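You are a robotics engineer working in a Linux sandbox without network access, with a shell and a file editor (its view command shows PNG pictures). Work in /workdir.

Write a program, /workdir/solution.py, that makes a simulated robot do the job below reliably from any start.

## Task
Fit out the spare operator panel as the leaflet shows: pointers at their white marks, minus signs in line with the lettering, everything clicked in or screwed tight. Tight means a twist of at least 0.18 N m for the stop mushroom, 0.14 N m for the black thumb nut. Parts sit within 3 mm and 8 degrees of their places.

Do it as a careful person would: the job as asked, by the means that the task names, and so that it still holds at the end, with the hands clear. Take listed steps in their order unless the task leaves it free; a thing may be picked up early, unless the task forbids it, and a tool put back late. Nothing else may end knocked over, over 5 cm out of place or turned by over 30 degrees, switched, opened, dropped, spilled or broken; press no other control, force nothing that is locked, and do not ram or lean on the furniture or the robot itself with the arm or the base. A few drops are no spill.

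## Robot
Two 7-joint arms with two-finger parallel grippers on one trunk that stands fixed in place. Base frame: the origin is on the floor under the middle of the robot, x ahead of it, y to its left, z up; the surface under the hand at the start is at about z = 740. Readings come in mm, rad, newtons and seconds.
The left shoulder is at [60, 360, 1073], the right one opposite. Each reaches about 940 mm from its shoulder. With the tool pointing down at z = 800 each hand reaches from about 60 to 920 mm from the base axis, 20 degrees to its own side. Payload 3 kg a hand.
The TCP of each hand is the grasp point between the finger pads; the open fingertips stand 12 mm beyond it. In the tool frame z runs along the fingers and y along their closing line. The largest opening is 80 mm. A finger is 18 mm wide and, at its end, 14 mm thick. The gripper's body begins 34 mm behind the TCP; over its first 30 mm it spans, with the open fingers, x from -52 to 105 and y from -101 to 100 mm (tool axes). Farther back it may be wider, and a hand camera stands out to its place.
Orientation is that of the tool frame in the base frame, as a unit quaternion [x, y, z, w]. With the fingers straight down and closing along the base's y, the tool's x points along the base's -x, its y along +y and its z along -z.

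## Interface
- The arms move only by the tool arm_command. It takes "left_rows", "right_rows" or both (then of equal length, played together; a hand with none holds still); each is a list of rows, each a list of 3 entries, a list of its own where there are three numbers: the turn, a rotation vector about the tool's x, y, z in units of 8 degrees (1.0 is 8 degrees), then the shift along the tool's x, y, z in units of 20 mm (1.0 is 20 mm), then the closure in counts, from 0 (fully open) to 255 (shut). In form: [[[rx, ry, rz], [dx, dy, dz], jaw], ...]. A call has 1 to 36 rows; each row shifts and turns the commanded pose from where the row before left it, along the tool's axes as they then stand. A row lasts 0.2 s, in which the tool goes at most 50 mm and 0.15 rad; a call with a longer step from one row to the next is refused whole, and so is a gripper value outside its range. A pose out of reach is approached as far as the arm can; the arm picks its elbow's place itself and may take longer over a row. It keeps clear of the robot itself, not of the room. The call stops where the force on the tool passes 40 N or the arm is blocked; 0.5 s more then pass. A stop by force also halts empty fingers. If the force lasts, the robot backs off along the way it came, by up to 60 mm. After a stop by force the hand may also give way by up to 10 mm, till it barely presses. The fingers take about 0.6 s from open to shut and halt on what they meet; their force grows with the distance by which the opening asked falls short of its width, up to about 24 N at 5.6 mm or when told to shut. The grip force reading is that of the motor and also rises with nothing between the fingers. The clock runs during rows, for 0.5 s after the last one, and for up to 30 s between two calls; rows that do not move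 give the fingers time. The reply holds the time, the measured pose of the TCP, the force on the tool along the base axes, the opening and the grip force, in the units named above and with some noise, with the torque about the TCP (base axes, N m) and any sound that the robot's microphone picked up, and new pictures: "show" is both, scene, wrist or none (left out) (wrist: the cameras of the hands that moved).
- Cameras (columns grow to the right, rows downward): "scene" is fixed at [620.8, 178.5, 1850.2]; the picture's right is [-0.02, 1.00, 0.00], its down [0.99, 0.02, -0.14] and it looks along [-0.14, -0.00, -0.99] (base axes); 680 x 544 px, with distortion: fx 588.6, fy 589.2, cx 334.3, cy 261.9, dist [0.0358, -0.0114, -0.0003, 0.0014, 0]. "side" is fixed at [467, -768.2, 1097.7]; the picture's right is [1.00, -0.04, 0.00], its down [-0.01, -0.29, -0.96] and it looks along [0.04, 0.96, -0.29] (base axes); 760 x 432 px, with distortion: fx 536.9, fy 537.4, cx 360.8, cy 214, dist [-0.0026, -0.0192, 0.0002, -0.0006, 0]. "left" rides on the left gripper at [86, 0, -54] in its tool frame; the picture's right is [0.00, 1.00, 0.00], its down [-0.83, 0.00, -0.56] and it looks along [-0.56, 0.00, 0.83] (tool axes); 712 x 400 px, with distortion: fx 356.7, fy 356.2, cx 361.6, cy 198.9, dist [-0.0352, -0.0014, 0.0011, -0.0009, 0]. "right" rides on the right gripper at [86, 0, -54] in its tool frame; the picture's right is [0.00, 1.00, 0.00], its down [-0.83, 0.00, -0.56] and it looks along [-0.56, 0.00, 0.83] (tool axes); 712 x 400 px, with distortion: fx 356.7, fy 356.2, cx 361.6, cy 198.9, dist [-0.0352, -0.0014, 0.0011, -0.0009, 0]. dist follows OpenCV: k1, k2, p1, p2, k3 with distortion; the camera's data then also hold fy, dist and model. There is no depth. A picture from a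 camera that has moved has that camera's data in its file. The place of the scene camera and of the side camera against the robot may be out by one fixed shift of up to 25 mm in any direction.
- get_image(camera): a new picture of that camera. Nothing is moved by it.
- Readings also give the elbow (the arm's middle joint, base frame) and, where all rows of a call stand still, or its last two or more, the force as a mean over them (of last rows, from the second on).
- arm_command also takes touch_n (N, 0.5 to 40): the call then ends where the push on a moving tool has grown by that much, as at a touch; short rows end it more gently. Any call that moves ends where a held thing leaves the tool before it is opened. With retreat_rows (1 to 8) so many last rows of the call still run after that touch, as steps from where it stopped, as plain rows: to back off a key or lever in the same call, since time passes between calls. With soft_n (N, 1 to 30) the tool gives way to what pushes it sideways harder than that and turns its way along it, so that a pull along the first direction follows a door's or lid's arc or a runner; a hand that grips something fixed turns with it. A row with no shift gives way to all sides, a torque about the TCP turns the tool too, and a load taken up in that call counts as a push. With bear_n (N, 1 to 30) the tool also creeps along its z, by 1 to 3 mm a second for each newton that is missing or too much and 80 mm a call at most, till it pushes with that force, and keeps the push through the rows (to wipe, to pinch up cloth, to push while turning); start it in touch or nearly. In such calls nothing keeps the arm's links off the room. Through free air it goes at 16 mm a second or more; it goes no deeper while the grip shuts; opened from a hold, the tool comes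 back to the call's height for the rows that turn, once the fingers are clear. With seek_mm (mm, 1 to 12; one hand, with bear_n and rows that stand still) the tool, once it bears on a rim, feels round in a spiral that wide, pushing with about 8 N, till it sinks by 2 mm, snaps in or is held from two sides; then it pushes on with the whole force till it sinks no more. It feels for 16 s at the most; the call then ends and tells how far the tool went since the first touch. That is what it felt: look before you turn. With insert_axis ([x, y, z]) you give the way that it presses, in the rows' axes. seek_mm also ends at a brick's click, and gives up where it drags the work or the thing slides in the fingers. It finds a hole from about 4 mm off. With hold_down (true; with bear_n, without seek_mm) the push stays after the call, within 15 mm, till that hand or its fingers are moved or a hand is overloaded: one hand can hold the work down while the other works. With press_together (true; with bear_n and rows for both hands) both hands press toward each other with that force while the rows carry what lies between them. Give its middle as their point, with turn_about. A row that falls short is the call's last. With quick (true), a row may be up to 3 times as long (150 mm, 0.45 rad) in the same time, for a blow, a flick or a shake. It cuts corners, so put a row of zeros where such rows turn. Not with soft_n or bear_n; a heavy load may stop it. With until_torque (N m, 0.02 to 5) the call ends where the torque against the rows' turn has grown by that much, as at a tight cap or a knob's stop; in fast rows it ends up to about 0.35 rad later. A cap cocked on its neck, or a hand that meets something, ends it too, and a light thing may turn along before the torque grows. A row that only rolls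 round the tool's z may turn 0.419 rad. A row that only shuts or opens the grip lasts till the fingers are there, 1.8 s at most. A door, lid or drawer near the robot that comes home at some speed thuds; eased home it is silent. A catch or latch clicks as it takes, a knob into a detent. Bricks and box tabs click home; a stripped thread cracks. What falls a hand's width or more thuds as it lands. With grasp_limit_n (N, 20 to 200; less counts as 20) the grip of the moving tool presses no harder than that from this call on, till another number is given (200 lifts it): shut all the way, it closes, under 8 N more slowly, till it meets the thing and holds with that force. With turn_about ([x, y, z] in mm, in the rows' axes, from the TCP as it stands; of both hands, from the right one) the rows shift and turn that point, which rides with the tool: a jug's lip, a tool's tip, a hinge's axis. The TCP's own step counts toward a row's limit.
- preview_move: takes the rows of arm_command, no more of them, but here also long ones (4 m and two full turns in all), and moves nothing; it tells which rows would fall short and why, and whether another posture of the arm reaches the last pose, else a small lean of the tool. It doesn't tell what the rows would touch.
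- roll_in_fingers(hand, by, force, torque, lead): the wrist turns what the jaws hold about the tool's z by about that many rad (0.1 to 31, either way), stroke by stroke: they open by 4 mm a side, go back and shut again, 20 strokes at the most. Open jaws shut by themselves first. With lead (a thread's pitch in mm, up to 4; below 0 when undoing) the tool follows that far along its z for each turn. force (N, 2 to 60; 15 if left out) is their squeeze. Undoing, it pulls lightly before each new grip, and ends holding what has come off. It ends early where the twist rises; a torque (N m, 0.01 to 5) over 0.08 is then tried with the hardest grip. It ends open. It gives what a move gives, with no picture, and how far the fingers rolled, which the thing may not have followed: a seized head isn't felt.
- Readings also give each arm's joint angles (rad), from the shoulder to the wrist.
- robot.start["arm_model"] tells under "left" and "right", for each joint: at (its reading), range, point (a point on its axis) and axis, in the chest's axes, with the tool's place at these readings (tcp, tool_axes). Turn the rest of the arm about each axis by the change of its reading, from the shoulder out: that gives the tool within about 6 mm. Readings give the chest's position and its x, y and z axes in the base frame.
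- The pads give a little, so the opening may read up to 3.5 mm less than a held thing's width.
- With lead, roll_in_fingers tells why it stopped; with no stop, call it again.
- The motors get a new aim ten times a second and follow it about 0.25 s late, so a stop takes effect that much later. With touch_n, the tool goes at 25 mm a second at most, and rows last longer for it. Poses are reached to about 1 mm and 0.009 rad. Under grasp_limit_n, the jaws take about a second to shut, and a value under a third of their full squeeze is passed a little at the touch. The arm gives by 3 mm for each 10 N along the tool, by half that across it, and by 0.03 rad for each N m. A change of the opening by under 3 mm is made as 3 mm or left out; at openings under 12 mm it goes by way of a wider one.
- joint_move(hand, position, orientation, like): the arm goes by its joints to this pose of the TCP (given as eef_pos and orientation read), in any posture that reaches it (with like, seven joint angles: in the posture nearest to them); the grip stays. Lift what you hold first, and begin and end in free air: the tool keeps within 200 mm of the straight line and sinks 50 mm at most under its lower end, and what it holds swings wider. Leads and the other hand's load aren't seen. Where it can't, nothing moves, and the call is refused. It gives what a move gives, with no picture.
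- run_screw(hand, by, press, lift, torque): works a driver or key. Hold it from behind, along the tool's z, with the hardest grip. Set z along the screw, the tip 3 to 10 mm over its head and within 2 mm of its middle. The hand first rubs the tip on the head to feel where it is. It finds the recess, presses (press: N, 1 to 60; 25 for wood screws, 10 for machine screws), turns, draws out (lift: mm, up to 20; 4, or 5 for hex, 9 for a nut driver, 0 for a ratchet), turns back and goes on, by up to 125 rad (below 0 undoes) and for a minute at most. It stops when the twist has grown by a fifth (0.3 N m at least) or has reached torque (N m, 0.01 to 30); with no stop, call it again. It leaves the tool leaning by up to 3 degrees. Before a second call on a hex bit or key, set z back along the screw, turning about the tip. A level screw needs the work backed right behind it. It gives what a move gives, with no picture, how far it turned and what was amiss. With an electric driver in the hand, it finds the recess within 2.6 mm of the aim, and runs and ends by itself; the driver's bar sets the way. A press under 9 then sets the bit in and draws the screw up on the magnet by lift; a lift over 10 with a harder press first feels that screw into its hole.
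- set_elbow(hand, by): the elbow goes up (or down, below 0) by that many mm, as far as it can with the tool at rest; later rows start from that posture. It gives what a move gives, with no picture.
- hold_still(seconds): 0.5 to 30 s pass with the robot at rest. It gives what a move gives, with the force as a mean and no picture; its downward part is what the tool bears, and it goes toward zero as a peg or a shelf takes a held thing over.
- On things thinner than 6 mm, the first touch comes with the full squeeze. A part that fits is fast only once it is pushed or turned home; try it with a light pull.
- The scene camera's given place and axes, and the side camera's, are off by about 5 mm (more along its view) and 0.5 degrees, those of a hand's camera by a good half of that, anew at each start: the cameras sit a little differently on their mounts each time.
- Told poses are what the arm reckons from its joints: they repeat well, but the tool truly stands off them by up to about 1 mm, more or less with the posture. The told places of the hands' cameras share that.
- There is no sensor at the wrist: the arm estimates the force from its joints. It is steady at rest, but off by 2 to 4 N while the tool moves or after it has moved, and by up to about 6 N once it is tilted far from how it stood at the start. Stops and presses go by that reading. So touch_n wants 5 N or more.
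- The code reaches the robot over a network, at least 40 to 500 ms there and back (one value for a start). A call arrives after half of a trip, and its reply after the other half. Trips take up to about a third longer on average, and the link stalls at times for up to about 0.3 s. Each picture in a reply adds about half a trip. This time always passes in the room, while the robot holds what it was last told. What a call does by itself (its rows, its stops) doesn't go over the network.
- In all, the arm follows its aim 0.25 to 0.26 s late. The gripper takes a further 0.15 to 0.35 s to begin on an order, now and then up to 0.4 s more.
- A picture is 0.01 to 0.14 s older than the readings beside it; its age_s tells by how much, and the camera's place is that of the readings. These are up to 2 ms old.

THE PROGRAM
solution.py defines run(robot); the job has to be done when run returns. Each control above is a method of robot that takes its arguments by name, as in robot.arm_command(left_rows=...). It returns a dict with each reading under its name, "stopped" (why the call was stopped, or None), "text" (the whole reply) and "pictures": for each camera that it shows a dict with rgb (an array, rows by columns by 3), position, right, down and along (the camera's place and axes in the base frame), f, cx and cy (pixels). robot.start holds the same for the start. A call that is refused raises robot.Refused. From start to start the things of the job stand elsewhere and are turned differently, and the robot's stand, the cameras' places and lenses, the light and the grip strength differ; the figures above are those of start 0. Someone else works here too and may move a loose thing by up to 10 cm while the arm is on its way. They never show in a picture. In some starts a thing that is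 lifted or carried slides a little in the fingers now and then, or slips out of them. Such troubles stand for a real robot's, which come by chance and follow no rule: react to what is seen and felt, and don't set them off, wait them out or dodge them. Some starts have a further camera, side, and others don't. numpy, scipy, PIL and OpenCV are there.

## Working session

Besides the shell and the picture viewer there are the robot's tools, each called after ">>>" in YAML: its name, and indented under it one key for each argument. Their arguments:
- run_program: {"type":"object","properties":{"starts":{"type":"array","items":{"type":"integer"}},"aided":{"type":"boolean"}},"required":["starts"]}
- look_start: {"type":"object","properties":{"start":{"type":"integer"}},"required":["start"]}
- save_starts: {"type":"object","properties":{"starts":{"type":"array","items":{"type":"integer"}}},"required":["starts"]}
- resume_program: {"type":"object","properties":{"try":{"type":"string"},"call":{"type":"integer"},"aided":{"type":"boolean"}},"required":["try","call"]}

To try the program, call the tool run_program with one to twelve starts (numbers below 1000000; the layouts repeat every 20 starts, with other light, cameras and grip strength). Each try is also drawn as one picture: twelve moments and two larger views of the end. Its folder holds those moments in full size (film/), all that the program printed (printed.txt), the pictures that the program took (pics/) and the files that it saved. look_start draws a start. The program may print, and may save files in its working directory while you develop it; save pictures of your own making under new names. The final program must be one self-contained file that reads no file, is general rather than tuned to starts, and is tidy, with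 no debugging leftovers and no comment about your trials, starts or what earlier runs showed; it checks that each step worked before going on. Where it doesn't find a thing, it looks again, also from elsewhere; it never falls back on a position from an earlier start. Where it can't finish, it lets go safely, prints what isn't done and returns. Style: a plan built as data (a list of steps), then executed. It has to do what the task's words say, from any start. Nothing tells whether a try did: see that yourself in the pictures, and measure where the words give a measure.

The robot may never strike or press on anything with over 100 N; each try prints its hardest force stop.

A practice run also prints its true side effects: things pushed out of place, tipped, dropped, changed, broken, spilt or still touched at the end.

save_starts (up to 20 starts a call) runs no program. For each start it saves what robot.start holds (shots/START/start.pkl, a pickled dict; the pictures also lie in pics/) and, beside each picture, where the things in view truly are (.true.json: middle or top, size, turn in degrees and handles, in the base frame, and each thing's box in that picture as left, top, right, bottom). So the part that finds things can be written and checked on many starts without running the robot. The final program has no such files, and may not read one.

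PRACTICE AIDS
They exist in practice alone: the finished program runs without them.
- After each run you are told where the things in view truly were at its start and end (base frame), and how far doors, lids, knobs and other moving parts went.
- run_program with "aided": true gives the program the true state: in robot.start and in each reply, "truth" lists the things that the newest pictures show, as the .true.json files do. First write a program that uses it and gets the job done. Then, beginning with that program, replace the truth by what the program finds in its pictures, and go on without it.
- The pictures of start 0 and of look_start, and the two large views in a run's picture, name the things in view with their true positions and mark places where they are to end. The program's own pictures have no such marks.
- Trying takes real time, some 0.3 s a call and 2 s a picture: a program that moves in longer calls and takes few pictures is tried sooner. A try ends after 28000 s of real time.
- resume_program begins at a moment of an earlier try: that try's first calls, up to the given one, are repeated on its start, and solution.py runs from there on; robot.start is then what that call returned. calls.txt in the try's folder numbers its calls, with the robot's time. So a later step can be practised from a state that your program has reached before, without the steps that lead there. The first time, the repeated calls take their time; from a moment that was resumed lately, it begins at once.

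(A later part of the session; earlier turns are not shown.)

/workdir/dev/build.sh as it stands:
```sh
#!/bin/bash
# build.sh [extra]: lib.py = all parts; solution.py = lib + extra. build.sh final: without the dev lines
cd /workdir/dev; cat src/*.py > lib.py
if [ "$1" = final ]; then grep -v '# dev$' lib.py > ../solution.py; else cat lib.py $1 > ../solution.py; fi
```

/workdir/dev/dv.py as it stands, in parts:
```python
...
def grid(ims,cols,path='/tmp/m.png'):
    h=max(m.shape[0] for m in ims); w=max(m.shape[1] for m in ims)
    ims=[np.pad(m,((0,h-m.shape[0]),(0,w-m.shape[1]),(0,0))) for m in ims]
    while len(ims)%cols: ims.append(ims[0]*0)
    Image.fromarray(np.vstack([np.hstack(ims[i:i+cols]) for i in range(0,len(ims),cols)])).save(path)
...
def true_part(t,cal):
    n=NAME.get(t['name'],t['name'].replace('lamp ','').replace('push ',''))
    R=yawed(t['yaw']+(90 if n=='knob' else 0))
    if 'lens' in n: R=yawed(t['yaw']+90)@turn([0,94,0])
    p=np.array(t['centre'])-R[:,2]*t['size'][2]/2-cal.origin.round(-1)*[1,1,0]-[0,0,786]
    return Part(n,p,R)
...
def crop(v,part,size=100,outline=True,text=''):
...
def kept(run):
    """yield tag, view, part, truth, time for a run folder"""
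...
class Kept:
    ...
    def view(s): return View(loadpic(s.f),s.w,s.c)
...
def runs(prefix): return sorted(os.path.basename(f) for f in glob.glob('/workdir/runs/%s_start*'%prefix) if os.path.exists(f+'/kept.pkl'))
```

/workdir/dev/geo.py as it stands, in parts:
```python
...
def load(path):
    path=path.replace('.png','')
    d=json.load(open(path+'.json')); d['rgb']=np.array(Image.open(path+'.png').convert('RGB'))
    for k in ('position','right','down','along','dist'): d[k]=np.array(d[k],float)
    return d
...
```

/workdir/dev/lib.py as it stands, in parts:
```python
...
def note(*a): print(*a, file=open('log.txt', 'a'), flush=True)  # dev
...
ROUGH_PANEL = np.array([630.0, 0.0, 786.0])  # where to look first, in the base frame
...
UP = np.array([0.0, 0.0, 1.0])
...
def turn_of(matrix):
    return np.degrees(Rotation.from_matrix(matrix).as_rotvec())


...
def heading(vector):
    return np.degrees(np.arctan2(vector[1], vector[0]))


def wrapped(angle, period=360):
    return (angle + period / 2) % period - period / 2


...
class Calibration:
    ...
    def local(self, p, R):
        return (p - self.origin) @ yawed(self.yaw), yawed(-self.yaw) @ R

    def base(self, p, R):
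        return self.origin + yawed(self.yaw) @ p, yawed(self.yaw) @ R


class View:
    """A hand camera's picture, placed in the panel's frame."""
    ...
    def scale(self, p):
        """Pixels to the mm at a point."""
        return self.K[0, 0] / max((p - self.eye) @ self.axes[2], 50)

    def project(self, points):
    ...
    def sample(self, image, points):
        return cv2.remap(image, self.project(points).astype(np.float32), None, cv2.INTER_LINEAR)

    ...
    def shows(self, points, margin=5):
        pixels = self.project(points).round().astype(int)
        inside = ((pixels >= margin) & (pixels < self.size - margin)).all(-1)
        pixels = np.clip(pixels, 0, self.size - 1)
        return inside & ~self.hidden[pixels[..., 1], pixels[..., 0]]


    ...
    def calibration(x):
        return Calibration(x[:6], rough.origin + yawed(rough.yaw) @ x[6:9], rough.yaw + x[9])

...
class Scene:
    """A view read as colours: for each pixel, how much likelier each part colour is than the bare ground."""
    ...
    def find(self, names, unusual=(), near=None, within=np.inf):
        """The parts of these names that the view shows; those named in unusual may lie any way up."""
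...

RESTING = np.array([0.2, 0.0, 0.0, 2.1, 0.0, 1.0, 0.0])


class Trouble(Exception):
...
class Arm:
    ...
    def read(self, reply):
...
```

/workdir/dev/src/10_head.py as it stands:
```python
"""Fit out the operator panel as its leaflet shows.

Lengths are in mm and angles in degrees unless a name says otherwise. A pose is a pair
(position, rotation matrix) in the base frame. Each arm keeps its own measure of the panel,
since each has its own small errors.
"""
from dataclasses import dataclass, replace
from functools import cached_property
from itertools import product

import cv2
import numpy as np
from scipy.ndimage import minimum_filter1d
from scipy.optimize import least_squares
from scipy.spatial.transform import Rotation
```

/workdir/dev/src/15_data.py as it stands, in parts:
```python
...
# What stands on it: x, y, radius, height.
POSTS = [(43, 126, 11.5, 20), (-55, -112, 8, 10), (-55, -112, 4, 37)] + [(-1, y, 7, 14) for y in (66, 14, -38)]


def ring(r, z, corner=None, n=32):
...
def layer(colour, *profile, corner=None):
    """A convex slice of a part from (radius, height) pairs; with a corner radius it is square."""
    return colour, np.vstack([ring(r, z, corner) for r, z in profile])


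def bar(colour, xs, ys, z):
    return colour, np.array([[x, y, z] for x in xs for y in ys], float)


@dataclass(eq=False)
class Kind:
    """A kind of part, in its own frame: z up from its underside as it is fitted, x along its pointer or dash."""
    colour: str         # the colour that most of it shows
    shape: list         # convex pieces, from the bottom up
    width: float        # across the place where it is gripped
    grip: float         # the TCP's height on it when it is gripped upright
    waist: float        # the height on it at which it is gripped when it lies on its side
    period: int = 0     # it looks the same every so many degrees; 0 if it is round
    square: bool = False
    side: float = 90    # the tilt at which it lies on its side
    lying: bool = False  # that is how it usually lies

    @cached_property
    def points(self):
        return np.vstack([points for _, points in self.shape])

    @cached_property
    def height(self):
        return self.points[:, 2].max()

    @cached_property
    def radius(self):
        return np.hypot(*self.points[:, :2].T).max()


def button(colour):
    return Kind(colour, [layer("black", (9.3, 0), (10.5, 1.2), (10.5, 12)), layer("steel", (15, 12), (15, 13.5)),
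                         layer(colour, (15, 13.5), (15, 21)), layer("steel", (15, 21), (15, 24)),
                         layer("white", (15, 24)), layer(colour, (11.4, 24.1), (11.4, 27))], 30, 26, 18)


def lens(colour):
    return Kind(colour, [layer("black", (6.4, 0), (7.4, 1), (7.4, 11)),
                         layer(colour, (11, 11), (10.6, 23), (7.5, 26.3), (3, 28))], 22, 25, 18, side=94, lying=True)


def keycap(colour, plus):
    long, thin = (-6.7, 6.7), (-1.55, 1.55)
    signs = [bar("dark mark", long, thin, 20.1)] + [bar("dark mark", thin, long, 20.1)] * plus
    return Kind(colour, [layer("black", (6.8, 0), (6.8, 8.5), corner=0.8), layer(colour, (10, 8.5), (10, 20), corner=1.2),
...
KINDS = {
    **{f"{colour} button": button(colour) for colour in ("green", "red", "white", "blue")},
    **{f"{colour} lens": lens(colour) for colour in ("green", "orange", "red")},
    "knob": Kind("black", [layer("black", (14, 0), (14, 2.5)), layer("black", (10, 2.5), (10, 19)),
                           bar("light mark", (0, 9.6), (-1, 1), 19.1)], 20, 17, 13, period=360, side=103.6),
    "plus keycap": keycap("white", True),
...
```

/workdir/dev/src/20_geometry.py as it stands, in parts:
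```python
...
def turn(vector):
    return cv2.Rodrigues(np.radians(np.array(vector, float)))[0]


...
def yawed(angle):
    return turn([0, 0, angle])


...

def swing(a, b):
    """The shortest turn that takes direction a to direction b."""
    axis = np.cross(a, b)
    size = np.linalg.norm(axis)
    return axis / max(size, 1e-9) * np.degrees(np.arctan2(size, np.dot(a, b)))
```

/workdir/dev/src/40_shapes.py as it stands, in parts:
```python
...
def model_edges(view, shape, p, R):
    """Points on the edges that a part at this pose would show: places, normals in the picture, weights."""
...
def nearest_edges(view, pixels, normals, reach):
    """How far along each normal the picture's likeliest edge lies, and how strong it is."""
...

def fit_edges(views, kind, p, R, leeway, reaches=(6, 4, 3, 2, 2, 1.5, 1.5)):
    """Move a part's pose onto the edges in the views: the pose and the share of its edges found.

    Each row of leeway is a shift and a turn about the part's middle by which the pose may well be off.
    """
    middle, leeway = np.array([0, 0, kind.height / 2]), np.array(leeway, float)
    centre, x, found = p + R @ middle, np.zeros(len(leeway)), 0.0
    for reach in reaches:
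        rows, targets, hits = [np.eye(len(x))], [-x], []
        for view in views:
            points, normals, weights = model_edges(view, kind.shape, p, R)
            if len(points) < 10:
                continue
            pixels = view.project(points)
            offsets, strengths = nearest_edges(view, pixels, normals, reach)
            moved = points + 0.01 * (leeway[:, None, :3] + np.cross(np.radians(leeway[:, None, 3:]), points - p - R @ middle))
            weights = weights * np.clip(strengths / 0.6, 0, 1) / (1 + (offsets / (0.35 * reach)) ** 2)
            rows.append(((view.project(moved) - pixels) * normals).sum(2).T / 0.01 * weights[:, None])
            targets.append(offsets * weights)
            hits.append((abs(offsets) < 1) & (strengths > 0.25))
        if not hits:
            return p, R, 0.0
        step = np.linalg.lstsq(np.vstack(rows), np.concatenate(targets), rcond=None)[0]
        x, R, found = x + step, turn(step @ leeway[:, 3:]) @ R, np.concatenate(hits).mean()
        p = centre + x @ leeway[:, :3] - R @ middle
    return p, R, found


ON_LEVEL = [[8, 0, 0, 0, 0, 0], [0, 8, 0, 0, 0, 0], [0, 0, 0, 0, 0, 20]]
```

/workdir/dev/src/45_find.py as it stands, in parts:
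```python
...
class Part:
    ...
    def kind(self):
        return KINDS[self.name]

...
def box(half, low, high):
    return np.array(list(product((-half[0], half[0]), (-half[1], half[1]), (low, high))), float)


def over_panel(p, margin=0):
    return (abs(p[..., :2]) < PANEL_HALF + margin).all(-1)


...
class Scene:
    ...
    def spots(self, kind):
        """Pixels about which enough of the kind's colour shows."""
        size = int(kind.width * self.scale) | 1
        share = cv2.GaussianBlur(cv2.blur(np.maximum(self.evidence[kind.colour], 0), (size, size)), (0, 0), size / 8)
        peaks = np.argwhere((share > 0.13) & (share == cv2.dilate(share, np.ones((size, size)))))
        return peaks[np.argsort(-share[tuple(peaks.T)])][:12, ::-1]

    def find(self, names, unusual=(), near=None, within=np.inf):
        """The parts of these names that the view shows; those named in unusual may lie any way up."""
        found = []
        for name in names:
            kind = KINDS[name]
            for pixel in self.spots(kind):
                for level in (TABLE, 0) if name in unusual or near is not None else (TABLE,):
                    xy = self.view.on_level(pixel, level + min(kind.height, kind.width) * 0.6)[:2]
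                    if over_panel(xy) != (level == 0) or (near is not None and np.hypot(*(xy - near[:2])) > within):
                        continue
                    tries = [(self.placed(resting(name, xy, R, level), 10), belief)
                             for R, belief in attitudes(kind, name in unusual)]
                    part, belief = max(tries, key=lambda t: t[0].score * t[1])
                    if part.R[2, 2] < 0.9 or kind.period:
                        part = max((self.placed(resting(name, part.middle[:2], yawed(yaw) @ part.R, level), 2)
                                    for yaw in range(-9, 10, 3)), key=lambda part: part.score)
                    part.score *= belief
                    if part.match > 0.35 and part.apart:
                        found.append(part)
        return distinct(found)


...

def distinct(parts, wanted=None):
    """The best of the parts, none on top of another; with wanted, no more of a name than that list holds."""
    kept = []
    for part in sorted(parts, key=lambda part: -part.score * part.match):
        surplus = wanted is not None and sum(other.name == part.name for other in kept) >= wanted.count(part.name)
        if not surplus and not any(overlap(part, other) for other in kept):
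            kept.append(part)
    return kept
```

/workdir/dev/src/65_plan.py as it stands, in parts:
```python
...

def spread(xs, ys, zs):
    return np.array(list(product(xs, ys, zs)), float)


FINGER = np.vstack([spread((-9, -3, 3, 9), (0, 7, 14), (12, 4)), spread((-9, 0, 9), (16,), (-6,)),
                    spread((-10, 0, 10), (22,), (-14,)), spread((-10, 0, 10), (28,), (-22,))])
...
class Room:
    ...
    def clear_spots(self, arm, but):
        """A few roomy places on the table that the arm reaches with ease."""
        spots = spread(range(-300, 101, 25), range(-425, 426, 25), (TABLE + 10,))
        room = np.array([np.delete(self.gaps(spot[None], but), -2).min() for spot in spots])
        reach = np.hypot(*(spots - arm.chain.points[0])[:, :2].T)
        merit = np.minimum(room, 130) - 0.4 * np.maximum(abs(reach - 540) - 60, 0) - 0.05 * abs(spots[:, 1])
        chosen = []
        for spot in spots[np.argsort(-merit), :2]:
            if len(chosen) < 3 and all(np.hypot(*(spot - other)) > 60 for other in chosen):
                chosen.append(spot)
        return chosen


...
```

```bash
cd /workdir/dev; python - <<'E'
def sub(f,a,b,n=1):
    s=open('src/'+f).read(); assert s.count(a)>=1,(f,a); open('src/'+f,'w').write(s.replace(a,b) if n==0 else s.replace(a,b,n))
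open('src/10_head.py','w').write('''"""Fit out the operator panel as its leaflet shows.

Lengths are in mm and angles in degrees, but joint angles and rolls of the wrist in rad. A pose is a
position p and a rotation matrix R in the panel's frame: its origin is the middle of the panel's top,
x runs away from the robot, y to the robot's left and z up. Each arm keeps its own measure of that
frame, since each has its own small errors.
"""
from dataclasses import dataclass, replace
from functools import cached_property
from itertools import product

import cv2
import numpy as np
from scipy.ndimage import minimum_filter1d
from scipy.optimize import least_squares
from scipy.spatial.transform import Rotation, Slerp
from scipy.special import expit

''')
sub('15_data.py','''    return Kind(colour, [layer("black", (9.3, 0), (10.5, 1.2), (10.5, 12)), layer("steel", (15, 12), (15, 13.5)),
                         layer(colour, (15, 13.5), (15, 21)), layer("steel", (15, 21), (15, 24)),
                         layer("white", (15, 24)), layer(colour, (11.4, 24.1), (11.4, 27))], 30, 26, 18)''',
'''    return Kind(colour, [layer("black", (9.3, 0), (10.5, 1.2), (10.5, 11.5)), layer(colour, (14.5, 11.5), (14.5, 21.5)),
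                         layer("steel", (14.7, 21.5), (14.7, 22.8)), layer("white", (14.7, 22.8)),
                         layer(colour, (11, 22.9), (11, 26.5))], 29.6, 25.5, 17.5)''')
sub('15_data.py','''layer("black", (10, 2.5), (10, 19)),
                           bar("light mark", (0, 9.6), (-1, 1), 19.1)], 20, 17, 13, period=360, side=103.6),''',
'''layer("black", (10, 2.5), (9.4, 18.4)),
                           bar("light mark", (0, 9.4), (-POINTER, POINTER), 19)], 20, 18, 13, period=360, side=105),''')
sub('15_data.py','''for y in (66, 14, -38)]
''','''for y in (66, 14, -38)]
POINTER = 1.6  # half the width of the bar on a knob
''')
s=open('src/15_data.py').read()
s=s[:s.index('@dataclass(eq=False)\nclass Step')]+'''@dataclass(eq=False)
class Step:
    name: str
    xy: tuple
    mouth: float       # the height of the part's underside where it first meets its hole or post,
    rest: float        # where it has gone in as far as it goes freely,
    seat: float        # and where it is home
    means: str         # "click", "lay" or "screw"
    effort: float = 0  # the push (N) or the twist (N m) to use
    yaw: float = 0
    lead: float = 0    # of its thread

    @property
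    def home(self):
        return Part(self.name, np.array([*self.xy, self.seat], float), yawed(self.yaw))


# The leaflet's steps in its order: lenses and buttons, knobs, keycaps, ring and collar, wheel and mushroom, nut.
PLAN = [
    Step("green lens", (53, 62), 0, -8.3, -10.3, "click", 21),
    Step("orange lens", (53, 22), 0, -8.3, -10.3, "click", 21),
    Step("red lens", (53, -18), 0, -8.3, -10.3, "click", 21),
    Step("green button", (-60, 135), 0, -9.5, -11.5, "click", 18),
    Step("red button", (-60, 87), 0, -9.5, -11.5, "click", 18),
    Step("white button", (-60, 39), 0, -9.5, -11.5, "click", 18),
    Step("blue button", (-60, -9), 0, -9.5, -11.5, "click", 18),
    Step("knob", (-1, 66), 14, 4.4, 2.4, "click", 22),
    Step("knob", (-1, 14), 14, 4.4, 2.4, "click", 22),
    Step("knob", (-1, -38), 14, 4.4, 2.4, "click", 22),
    Step("plus keycap", (67, -112), 0, -6.2, -8.2, "click", 18),
    Step("plus keycap", (37, -142), 0, -6.2, -8.2, "click", 18),
    Step("minus keycap", (37, -82), 0, -6.2, -8.2, "click", 18, yaw=90),
    Step("minus keycap", (7, -112), 0, -6.2, -8.2, "click", 18, yaw=90),
    Step("scale ring", (-55, -112), 37, 0, 0, "lay"),
    Step("stop collar", (43, 126), 20, 0, 0, "lay"),
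    Step("hand wheel", (-55, -112), 37, 9.6, 9.6, "lay"),
    Step("stop mushroom", (43, 126), 18.2, 14.6, 10.1, "screw", 0.30, lead=1.5),
    Step("thumb nut", (-55, -112), 37, 33.4, 25.9, "screw", 0.24, lead=1.25),
]

'''
open('src/15_data.py','w').write(s)
sub('20_geometry.py','''def swing(a, b):''','''def spread(xs, ys, zs):
    return np.array(list(product(xs, ys, zs)), float)


def swing(a, b):''')
sub('65_plan.py','''def spread(xs, ys, zs):
    return np.array(list(product(xs, ys, zs)), float)


''','')
sub('45_find.py','''    return np.array(list(product((-half[0], half[0]), (-half[1], half[1]), (low, high))), float)''',
'''    return spread(np.linspace(-half[0], half[0], 9), np.linspace(-half[1], half[1], 17), (low, high))''')
s=open('src/40_shapes.py').read()
s=s[:s.index('ON_LEVEL')]+'''def pointer_heading(view, p):
    """Which way the bar on the top of an upright knob at p points; None if no bar shows."""
    xy = np.mgrid[-8:8:0.25, -8:8:0.25].reshape(2, -1).T
    points = np.c_[xy, np.full(len(xy), KINDS["knob"].height)] + p
    shown = (np.hypot(*xy.T) < 8) & view.shows(points, 1)
    if shown.mean() < 0.6:
        return None
    xy, grey = xy[shown], view.sample(view.rgb.mean(2).astype(np.float32), points[None, shown])[0]

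    def misfits(x):
        along, across = (xy @ yawed(x[0])[:2, :2] - x[1:]).T
        design = np.c_[expit(4 * (POINTER - abs(across))) * expit(4 * along), np.ones(len(xy)), xy]
        weights = np.linalg.lstsq(design, grey, rcond=None)[0]
        return design @ np.r_[max(weights[0], 0), weights[1:]] - grey

    start = min(([yaw, 0, 0] for yaw in range(0, 360, 10)), key=lambda x: np.linalg.norm(misfits(x)))
    fit = least_squares(misfits, start, x_scale=[10, 1, 1])
    return fit.x[0] if fit.fun.var() < 0.4 * grey.var() else None


def measured(view, part):
    """A resting part, shifted and turned on its level to fit a close view, and the share of its edges found."""
    leeway = [[8, 0, 0, 0, 0, 0], [0, 8, 0, 0, 0, 0], [0, 0, 0, 0, 0, 20]]
    p, R, share = fit_edges(view, part.kind, part.p, part.R, leeway)
    if part.tilt < 30 and not part.kind.period:
        R = part.R
    elif part.tilt < 30 and part.name == "knob" and (yaw := pointer_heading(view, p)) is not None:
        R = yawed(yaw)
    return replace(part, p=p, R=R), share


'''
a=s.index('def fit_edges'); b=s.index('def pointer_heading')
s=s[:a]+'''def fit_edges(view, kind, p, R, leeway, reaches=(6, 4, 3, 2, 2, 1.5, 1.5)):
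    """Move a part's pose onto the edges in the view: the pose and the share of its edges found.

    Each row of leeway is a shift and a turn about the part's middle by which the pose may well be off.
    """
    middle, leeway = np.array([0, 0, kind.height / 2]), np.array(leeway, float)
    centre, x, share = p + R @ middle, np.zeros(len(leeway)), 0.0
    for reach in reaches:
        points, normals, weights = model_edges(view, kind.shape, p, R)
        if len(points) < 10:
            return p, R, 0.0
        pixels = view.project(points)
        offsets, strengths = nearest_edges(view, pixels, normals, reach)
        moved = points + 0.01 * (leeway[:, None, :3] + np.cross(np.radians(leeway[:, None, 3:]), points - p - R @ middle))
        weights = weights * np.clip(strengths / 0.6, 0, 1) / (1 + (offsets / (0.35 * reach)) ** 2)
        slopes = ((view.project(moved) - pixels) * normals).sum(2).T / 0.01 * weights[:, None]
        step = np.linalg.lstsq(np.vstack([np.eye(len(x)), slopes]), np.r_[-x, offsets * weights], rcond=None)[0]
        x, R, share = x + step, turn(step @ leeway[:, 3:]) @ R, ((abs(offsets) < 1) & (strengths > 0.25)).mean()
        p = centre + x @ leeway[:, :3] - R @ middle
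    return p, R, share


'''+s[b:]
open('src/40_shapes.py','w').write(s)
E
cat t_find.py
```

```text
from dv import *
import collections
from multiprocessing import Pool
cv2.setNumThreads(1)
def one(k):
    d=next(datasets([k])); bad=[]; ok=[]; allf=[]; t0=time.time()
    for v in d['V']:
        F=Scene(v).find(KINDS); allf.append(F)
    for v,F in zip(d['V'],allf):
        for t in d['truth']:
            m=[f for f in F if np.hypot(*(f.middle-t.middle)[:2])<8]
            if m and m[0].name==t.name:
                f=m[0]; e=turn_of(f.R@t.R.T)[2]; ok.append((t.name,f.match,np.hypot(*(f.middle-t.middle)[:2]),abs(wrapped(e,t.kind.period or 360)) if t.kind.period or t.kind.lying else 0))
            elif m: bad.append(crop(v,m[0],text='%d wrong\n%s\n%.2f'%(k,m[0].name,m[0].match)))
            elif v.shows(t.points,8).all() and not v.cover([box(PANEL_HALF,TABLE,0)])[tuple(v.project(t.middle).astype(int)[::-1])]:
                bad.append(crop(v,t,outline=False,text='%d miss\n%.2f'%(k,Scene(v).placed(t,4).match)))
        for f in F:
            if all(np.hypot(*(f.middle-t.middle)[:2])>=8 for t in d['truth']):
                n=sum(any(g.name==f.name and overlap(g,f) for g in G) for G in allf)
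                if f.name not in('stop mushroom','thumb nut','plus keycap') or (n<2 and f.match<0.6): bad.append(crop(v,f,text='%d extra\n%s\n%.2f'%(k,f.name,f.match)))
                else: ok.append((f.name,f.match,0,0))
    WANT=list(KINDS)+['knob','knob','plus keycap','minus keycap']; inv=[]
    for sel in ((0,1,4,5),range(8)):
        I=distinct([f for i in sel for f in allf[i]],WANT); inv=I
        miss=[t.name for t in d['truth'] if not any(f.name==t.name and np.hypot(*(f.middle-t.middle)[:2])<7 and (abs(wrapped(turn_of(f.R@t.R.T)[2],t.kind.period or 360))<25 or not(t.kind.period or t.kind.lying)) for f in I)]
        if miss or len(I)!=19: print(k,len(sel),len(I),miss)
    pickle.dump([(f.name,f.p,f.R) for f in inv],open('inv%d.pkl'%k,'wb'))
    return bad,ok,time.time()-t0
if __name__=='__main__':
    R=Pool(2).map(one,list(map(int,sys.argv[1:])) or range(20))
    bad=sum((r[0] for r in R),[]); print(len(bad),sum(len(r[1]) for r in R),R[0][2]); grid(bad[:98],14)
    for n in KINDS:
        a=np.array([o[1:] for r in R for o in r[1] if o[0]==n] or [[0,0,0]]); print('%-14s'%n,len(a),np.percentile(a[:,0],[0,5,50]),np.percentile(a[:,1],[50,100]),np.percentile(a[:,2],[50,95,100]))
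```

```bash
cd /workdir/dev; export OMP_NUM_THREADS=1 OPENBLAS_NUM_THREADS=1; ./build.sh; cat > t_a.py <<'E'
from dv import *
from multiprocessing import Pool
cv2.setNumThreads(1)
def one(r):
    ims=[]; done=0; astray=set()
    for k in kept(r):
        if k.tag=='home': done+=1
        if k.tag!='sight' or done>7: continue
        if 'lens' in k.part.name: astray.add(k.part.name)
        T=[true_part(t,k.c) for t in k.truth]
        for f in Scene(k.view,[s.home for s in PLAN[:done]]).find(dict.fromkeys(s.name for s in PLAN[done:]),astray):
            if not any(t.name==f.name and np.linalg.norm(t.middle-f.middle)<8 for t in T) and (f.name not in('stop mushroom','thumb nut','plus keycap') or f.match<0.55):
                ims.append(crop(k.view,f,140,text='%s %s\n%.2f lv%d\n%s'%(r[9:],f.name,f.match,f.level,f.middle[:2].round())))
    return ims
if __name__=='__main__':
    ims=sum(Pool(2).map(one,runs('018')),[]); print(len(ims)); grid(ims[:40],10)
E
time python t_a.py
```

```text
51
real	0m54.672s
user	1m36.744s
sys	0m0.188s
```

View /tmp/m.png

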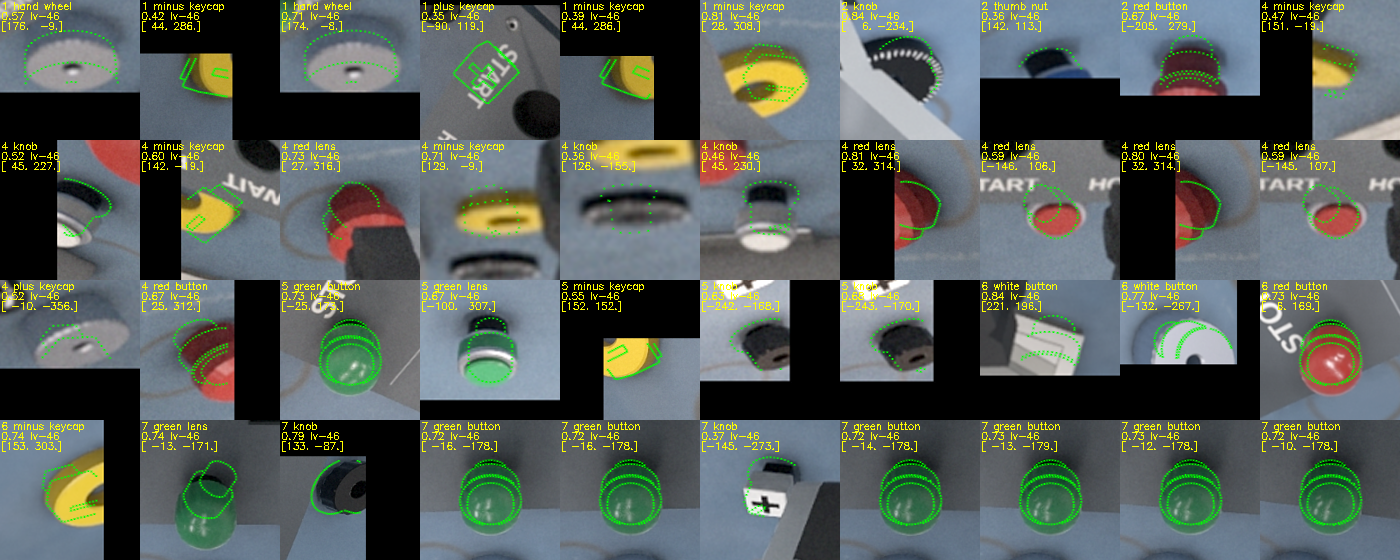

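```bash
cd /workdir/dev; cat > src/60_arm.py <<'E'
# ---------------------------------------------------------------- the arms

RESTING = np.array([0.2, 0.0, 0.0, 2.1, 0.0, 1.0, 0.0])


class Trouble(Exception):
    """Something didn't work out."""


class Chain:
    """An arm's joints, to tell ahead which poses it reaches and with how much to spare."""

    def __init__(self, model, chest, calibration):
        self.at, self.limits = np.array(model["at"], float), np.array(model["range"], float)
        self.points, axes = calibration.local(np.add(model["point"], chest), np.transpose(model["axis"]))
        self.tcp, self.tool = calibration.local(np.add(model["tcp"], chest), np.transpose(model["tool_axes"]))
        self.axes = axes.T
        self.limits[3, 0], self.limits[5, 0] = 0.55, 0.05  # short of a straight elbow and a straight wrist

    def forward(self, joints):
        R, shift, axes, points = np.eye(3), np.zeros(3), [], []
        for axis, point, angle in zip(self.axes, self.points, joints - self.at):
            axes.append(R @ axis)
            points.append(R @ point + shift)
            R = R @ cv2.Rodrigues(axis * angle)[0]
            shift = points[-1] - R @ point
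        return R @ self.tcp + shift, R @ self.tool, np.array(axes), np.array(points)

    def solve(self, p, R):
        """The joint angles for a pose in the usual posture, elbow up, and the least margin to a joint's end."""
        joints, (low, high) = RESTING.copy(), self.limits.T
        joints[6] = np.radians(heading((self.forward(joints)[1].T @ R)[:, 0])) * np.sign(self.axes[6] @ self.tool[:, 2])
        for _ in range(25):
            at, axes_now, axes, points = self.forward(joints)
            error = np.r_[(p - at) / 300, cv2.Rodrigues(R @ axes_now.T)[0][:, 0]]
            jacobian = np.c_[np.cross(axes, at - points) / 300, axes].T
            pull = -0.3 * joints * [0, 0, 1, 0, 0.3, 0, 0]
            step = pull + jacobian.T @ np.linalg.solve(jacobian @ jacobian.T + 0.002 * np.eye(6), error - jacobian @ pull)
            joints += step / max(1, abs(step).max() / 0.5)
            joints[:6] = np.clip(joints, low, high)[:6]
            if abs(error).max() < 0.003:
                break
        joints[6] = wrapped(joints[6] - self.limits[6].mean(), 2 * np.pi) + self.limits[6].mean()
        margin = np.minimum(joints - low, high - joints).min()
        return joints, margin if abs(error).max() < 0.01 else -1.0

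    def sweep(self, joints, p, R):
        """The poses that the tool passes when the joints go straight from these angles to a pose."""
        return [self.forward(angles)[:2] for angles in np.linspace(joints, self.solve(p, R)[0], 9)]


class Arm:
    def __init__(self, robot, side):
        self.robot, self.side, self.sign = robot, side, 1 if side == "left" else -1
        self.jaw, self.reply = 0, robot.start
        self.clicked = False            # a part was heard to snap in, and not to pop out again
        self.hold, self.grip = None, 0  # the held part in the tool's frame, and the opening on it
        self.troubled = []              # poses at which something went wrong
        self.adopt(Calibration(np.zeros(6), ROUGH_PANEL))

    def adopt(self, calibration):
        self.calibration = calibration
        self.chain = Chain(self.robot.start["arm_model"][self.side], self.robot.start["chest position"], calibration)
        self.read(self.reply)

    def read(self, reply):
        self.reply = reply
        p, quaternion, self.force, self.joints = (np.array(reply[f"{self.side}_{name}"], float) for name in
                                                  ("eef_pos", "orientation", "contact_force", "joint angles"))
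        self.p, self.R = self.calibration.local(p, Rotation.from_quat(quaternion).as_matrix())
        self.opening, self.squeeze = reply[f"{self.side}_width"], reply[f"{self.side}_finger_force"]
        heard = "".join(line for line in reply["text"].splitlines() if line.startswith("heard"))
        if "snap" in heard or "pop" in heard:
            self.clicked = heard.rfind("snap") > heard.rfind("pop")
        if heard: note("   ", heard)  # dev

    @property
    def held(self):
        return Part(self.hold.name, self.p + self.R @ self.hold.p, self.R @ self.hold.R)

    def bearing(self, p):
        return heading(p - self.chain.points[0])

    def across(self, p):
        """How far points lie beyond the robot's middle, on the other arm's side."""
        return -self.sign * (p[..., 1] + self.calibration.origin[1])

    def margin(self, p, R):
        return self.chain.solve(p, R)[1]

    def strain(self, p, R):
        """A cost for how hard the pose and the space above it are to reach, and for trouble met near it."""
        margin = self.margin(p, R)
        margin = min(margin, self.margin(p + 100 * UP, R)) if margin > 0.05 else margin
        wrist = p - 200 * R[:, 2]
        crossing = max(self.across(wrist) - 80, 0) / np.clip(wrist[0] - self.chain.points[0, 0] - 320, 25, 200)
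        troubles = sum(np.hypot(*(p - at)[:2]) < 30 and np.trace(axes.T @ R) > 2.9 for at, axes in self.troubled)
        return 0.08 / margin + crossing + 2 * troubles if margin > 0.05 else np.inf

    def is_at(self, p, R, mm, degrees):
        return np.linalg.norm(p - self.p) < mm and np.linalg.norm(turn_of(self.R.T @ R)) < degrees

    def is_wound(self):
        """Whether the joints have drifted from the usual posture."""
        joints, margin = self.chain.solve(self.p, self.R)
        return margin > 0 and abs(joints - self.joints).max() > 0.45

    def way(self, p, R, start=None, step=45):
        """The poses of a straight move. In a long one the tool turns the way that its joints allow."""
        start = self.p if start is None else start
        between = [] if self.is_at(np.r_[p[:2], self.p[2]], R, 150, 12) else self.chain.sweep(self.joints, p, R)[1:-1]
        keys = Rotation.from_matrix([self.R, *(axes for _, axes in between), R])
        turning = np.degrees((keys[:-1].inv() * keys[1:]).magnitude().max()) * (len(keys) - 1)
        shares = np.linspace(0, 1, 1 + int(np.ceil(max(np.linalg.norm(p - start) / step, turning / 8.2, 1))))
        return list(zip(start + np.outer(shares, p - start), Slerp(np.linspace(0, 1, len(keys)), keys)(shares).as_matrix()))

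    def play(self, rows, **options):
        """Run rows; gives why they were stopped, or None."""
        for first in range(0, len(rows), 36):
            self.read(self.robot.arm_command(**{f"{self.side}_rows": rows[first:first + 36]}, **options))
            if self.reply["stopped"]:
                if "as much as was asked" not in self.reply["stopped"] and "it sank" not in self.reply["stopped"]: note("   STOPPED:", self.reply["stopped"][:130], self.p, self.force)  # dev
                break
        if "out of reach" in self.reply["text"]: note("   ", [l for l in self.reply["text"].splitlines() if "out of reach" in l][0][:200], self.joints)  # dev
        return self.reply["stopped"]

    def still(self, rows):
        return [[[0, 0, 0], [0, 0, 0], self.jaw]] * rows

    def move(self, p, R=None, step=45, rest=0, **options):
        poses = self.way(p, self.R if R is None else R, step=step)
        rows = [[(turn_of(a.T @ b) / 8).tolist(), (a.T @ (to - at) / 20).tolist(), self.jaw]
                for (at, a), (to, b) in zip(poses, poses[1:])]
        return self.play(rows + self.still(rest), **options)

    def rise(self, by, **options):
        return self.move(self.p + by * UP, **options)

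    def feel(self, p, R, step, touch, slack):
        """Move till within slack of a pose, or till a touch is felt twice at one place; tells whether it got there."""
        for _ in range(4):
            before = self.p
            self.move(p, R, step=step, rest=1, touch_n=touch)
            if np.linalg.norm(self.p - p) < slack or np.linalg.norm(self.p - before) < 2:
                break
        return np.linalg.norm(self.p - p) < slack

    def settle(self, p, R):
        """Go to a pose close by and make up for what the arm falls short."""
        for _ in range(3):
            if not self.is_at(p, R, 0.35, 0.4):
                self.move(p, R, step=25, rest=1)

    def repose(self, p, R):
        """Go to a pose by the joints, into the usual posture, if the robot finds a way."""
        position, axes = self.calibration.base(p, R)
        before = self.joints  # dev
        try:
            self.read(self.robot.joint_move(hand=self.side, position=position.tolist(), like=self.chain.solve(p, R)[0].tolist(),
                                            orientation=Rotation.from_matrix(axes).as_quat().tolist()))
            note("   reposed", self.p, before, self.joints)  # dev
        except self.robot.Refused as refusal:
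            print(f"The {self.side} arm keeps its posture: {refusal}")
            note("   REFUSED", p, self.joints, self.chain.solve(p, R))  # dev

    def push(self, force, z):
        """Press down with about that force, on something that holds the TCP at height z."""
        self.rise(z - self.p[2] - (force - max(self.force[2], 0)) / STIFFNESS, step=1.5, rest=2)

    def seek(self):
        self.play(self.still(3), bear_n=10, seek_mm=4, insert_axis=(-self.R[2]).tolist())

    def roll(self, by, **options):
        """Turn what lies between the fingers; gives how far, and whether it got tight."""
        self.read(self.robot.roll_in_fingers(hand=self.side, by=by, force=15, **options))
        self.open_to(self.opening + 1)
        note("   roll", self.p, [l[:150] for l in self.reply["text"].splitlines() if not l.startswith(("left_", "right_", "chest", "time"))])  # dev
        return self.reply["fingers rolled"], "rose to the torque" in self.reply["text"]

    def open_to(self, width):
        """Set the opening that the next rows ask for."""
        self.jaw = int(np.clip(255 * (1 - width / 80), 0, 255))

    def set_fingers(self, width):
        self.open_to(width)
        self.play(self.still(3))

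    def release(self, width):
        """Open the fingers till they are free."""
        for extra in (0, 0, 4, 8):
            self.set_fingers(width + extra)
            if self.squeeze < 8 and self.opening > min(width, 80) - 2.5:
                break
            note("   not free", self.opening, width, self.squeeze)  # dev
        self.hold = None

    def look(self):
        reply = self.robot.get_image(camera=self.side)
        self.truth = reply.get("truth")  # dev
        return View(reply["pictures"][self.side], self.opening, self.calibration)


E
python - <<'E'
def sub(f,a,b):
    s=open('src/'+f).read(); assert s.count(a)>=1,(f,a); open('src/'+f,'w').write(s.replace(a,b,1))
sub('60_arm.py','''RESTING = np.array([0.2, 0.0, 0.0, 2.1, 0.0, 1.0, 0.0])
''','''RESTING = np.array([0.2, 0.0, 0.0, 2.1, 0.0, 1.0, 0.0])
STIFFNESS = 2.4  # N for each mm that the arm is asked to go beyond what it meets
''')
sub('65_plan.py','''- 0.05 * abs(spots[:, 1])''','''- 0.05 * abs(spots[:, 1])
        merit -= np.maximum(arm.across(spots) - 40, 0)''')
sub('45_find.py','''    def find(self, names, unusual=(), near=None, within=np.inf):''','''    def find(self, names, unusual=()):''')
sub('45_find.py','''if name in unusual or near is not None else''','''if name in unusual else''')
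sub('45_find.py','''                    if over_panel(xy) != (level == 0) or (near is not None and np.hypot(*(xy - near[:2])) > within):''','''                    if over_panel(xy) != (level == 0) or (level < 0 and self.top[pixel[1], pixel[0]]):''')
sub('45_find.py','''def distinct(parts''','''def in_line(view, a, b):
    """Whether two parts take up much the same place in a view."""
    apart = np.linalg.norm(view.project(a.middle) - view.project(b.middle))
    return apart < 0.33 * sum(part.kind.width * view.scale(part.middle) for part in (a, b))


def distinct(parts''')
E
grep -h "fingers rolled" -B2 -A3 ../runs/00*/printed.txt ../runs/01[0-3]*/printed.txt | cut -c1-260 | grep -v "^left_\|^right_\|chest" | sort | uniq -c | sort -rn | head -12
```

```text
(no output)
```

```bash
cd /workdir; grep -rh "rose to\|rolled" runs/*/printed.txt | cut -c1-330 | grep -v "^   roll" | head -8; python - <<'E'
import pickle
d=pickle.load(open('/workdir/shots/0/start.pkl','rb')); print(list(d))
E
```

```text
['stopped', 'text', 'time', 'left_eef_pos', 'left_orientation', 'left_contact_force', 'left_torque', 'left_width', 'left_finger_force', 'left_joint angles', 'left_elbow', 'right_eef_pos', 'right_orientation', 'right_contact_force', 'right_torque', 'right_width', 'right_finger_force', 'right_joint angles', 'right_elbow', 'chest position', 'chest axes', 'pictures', 'arm_model']
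```

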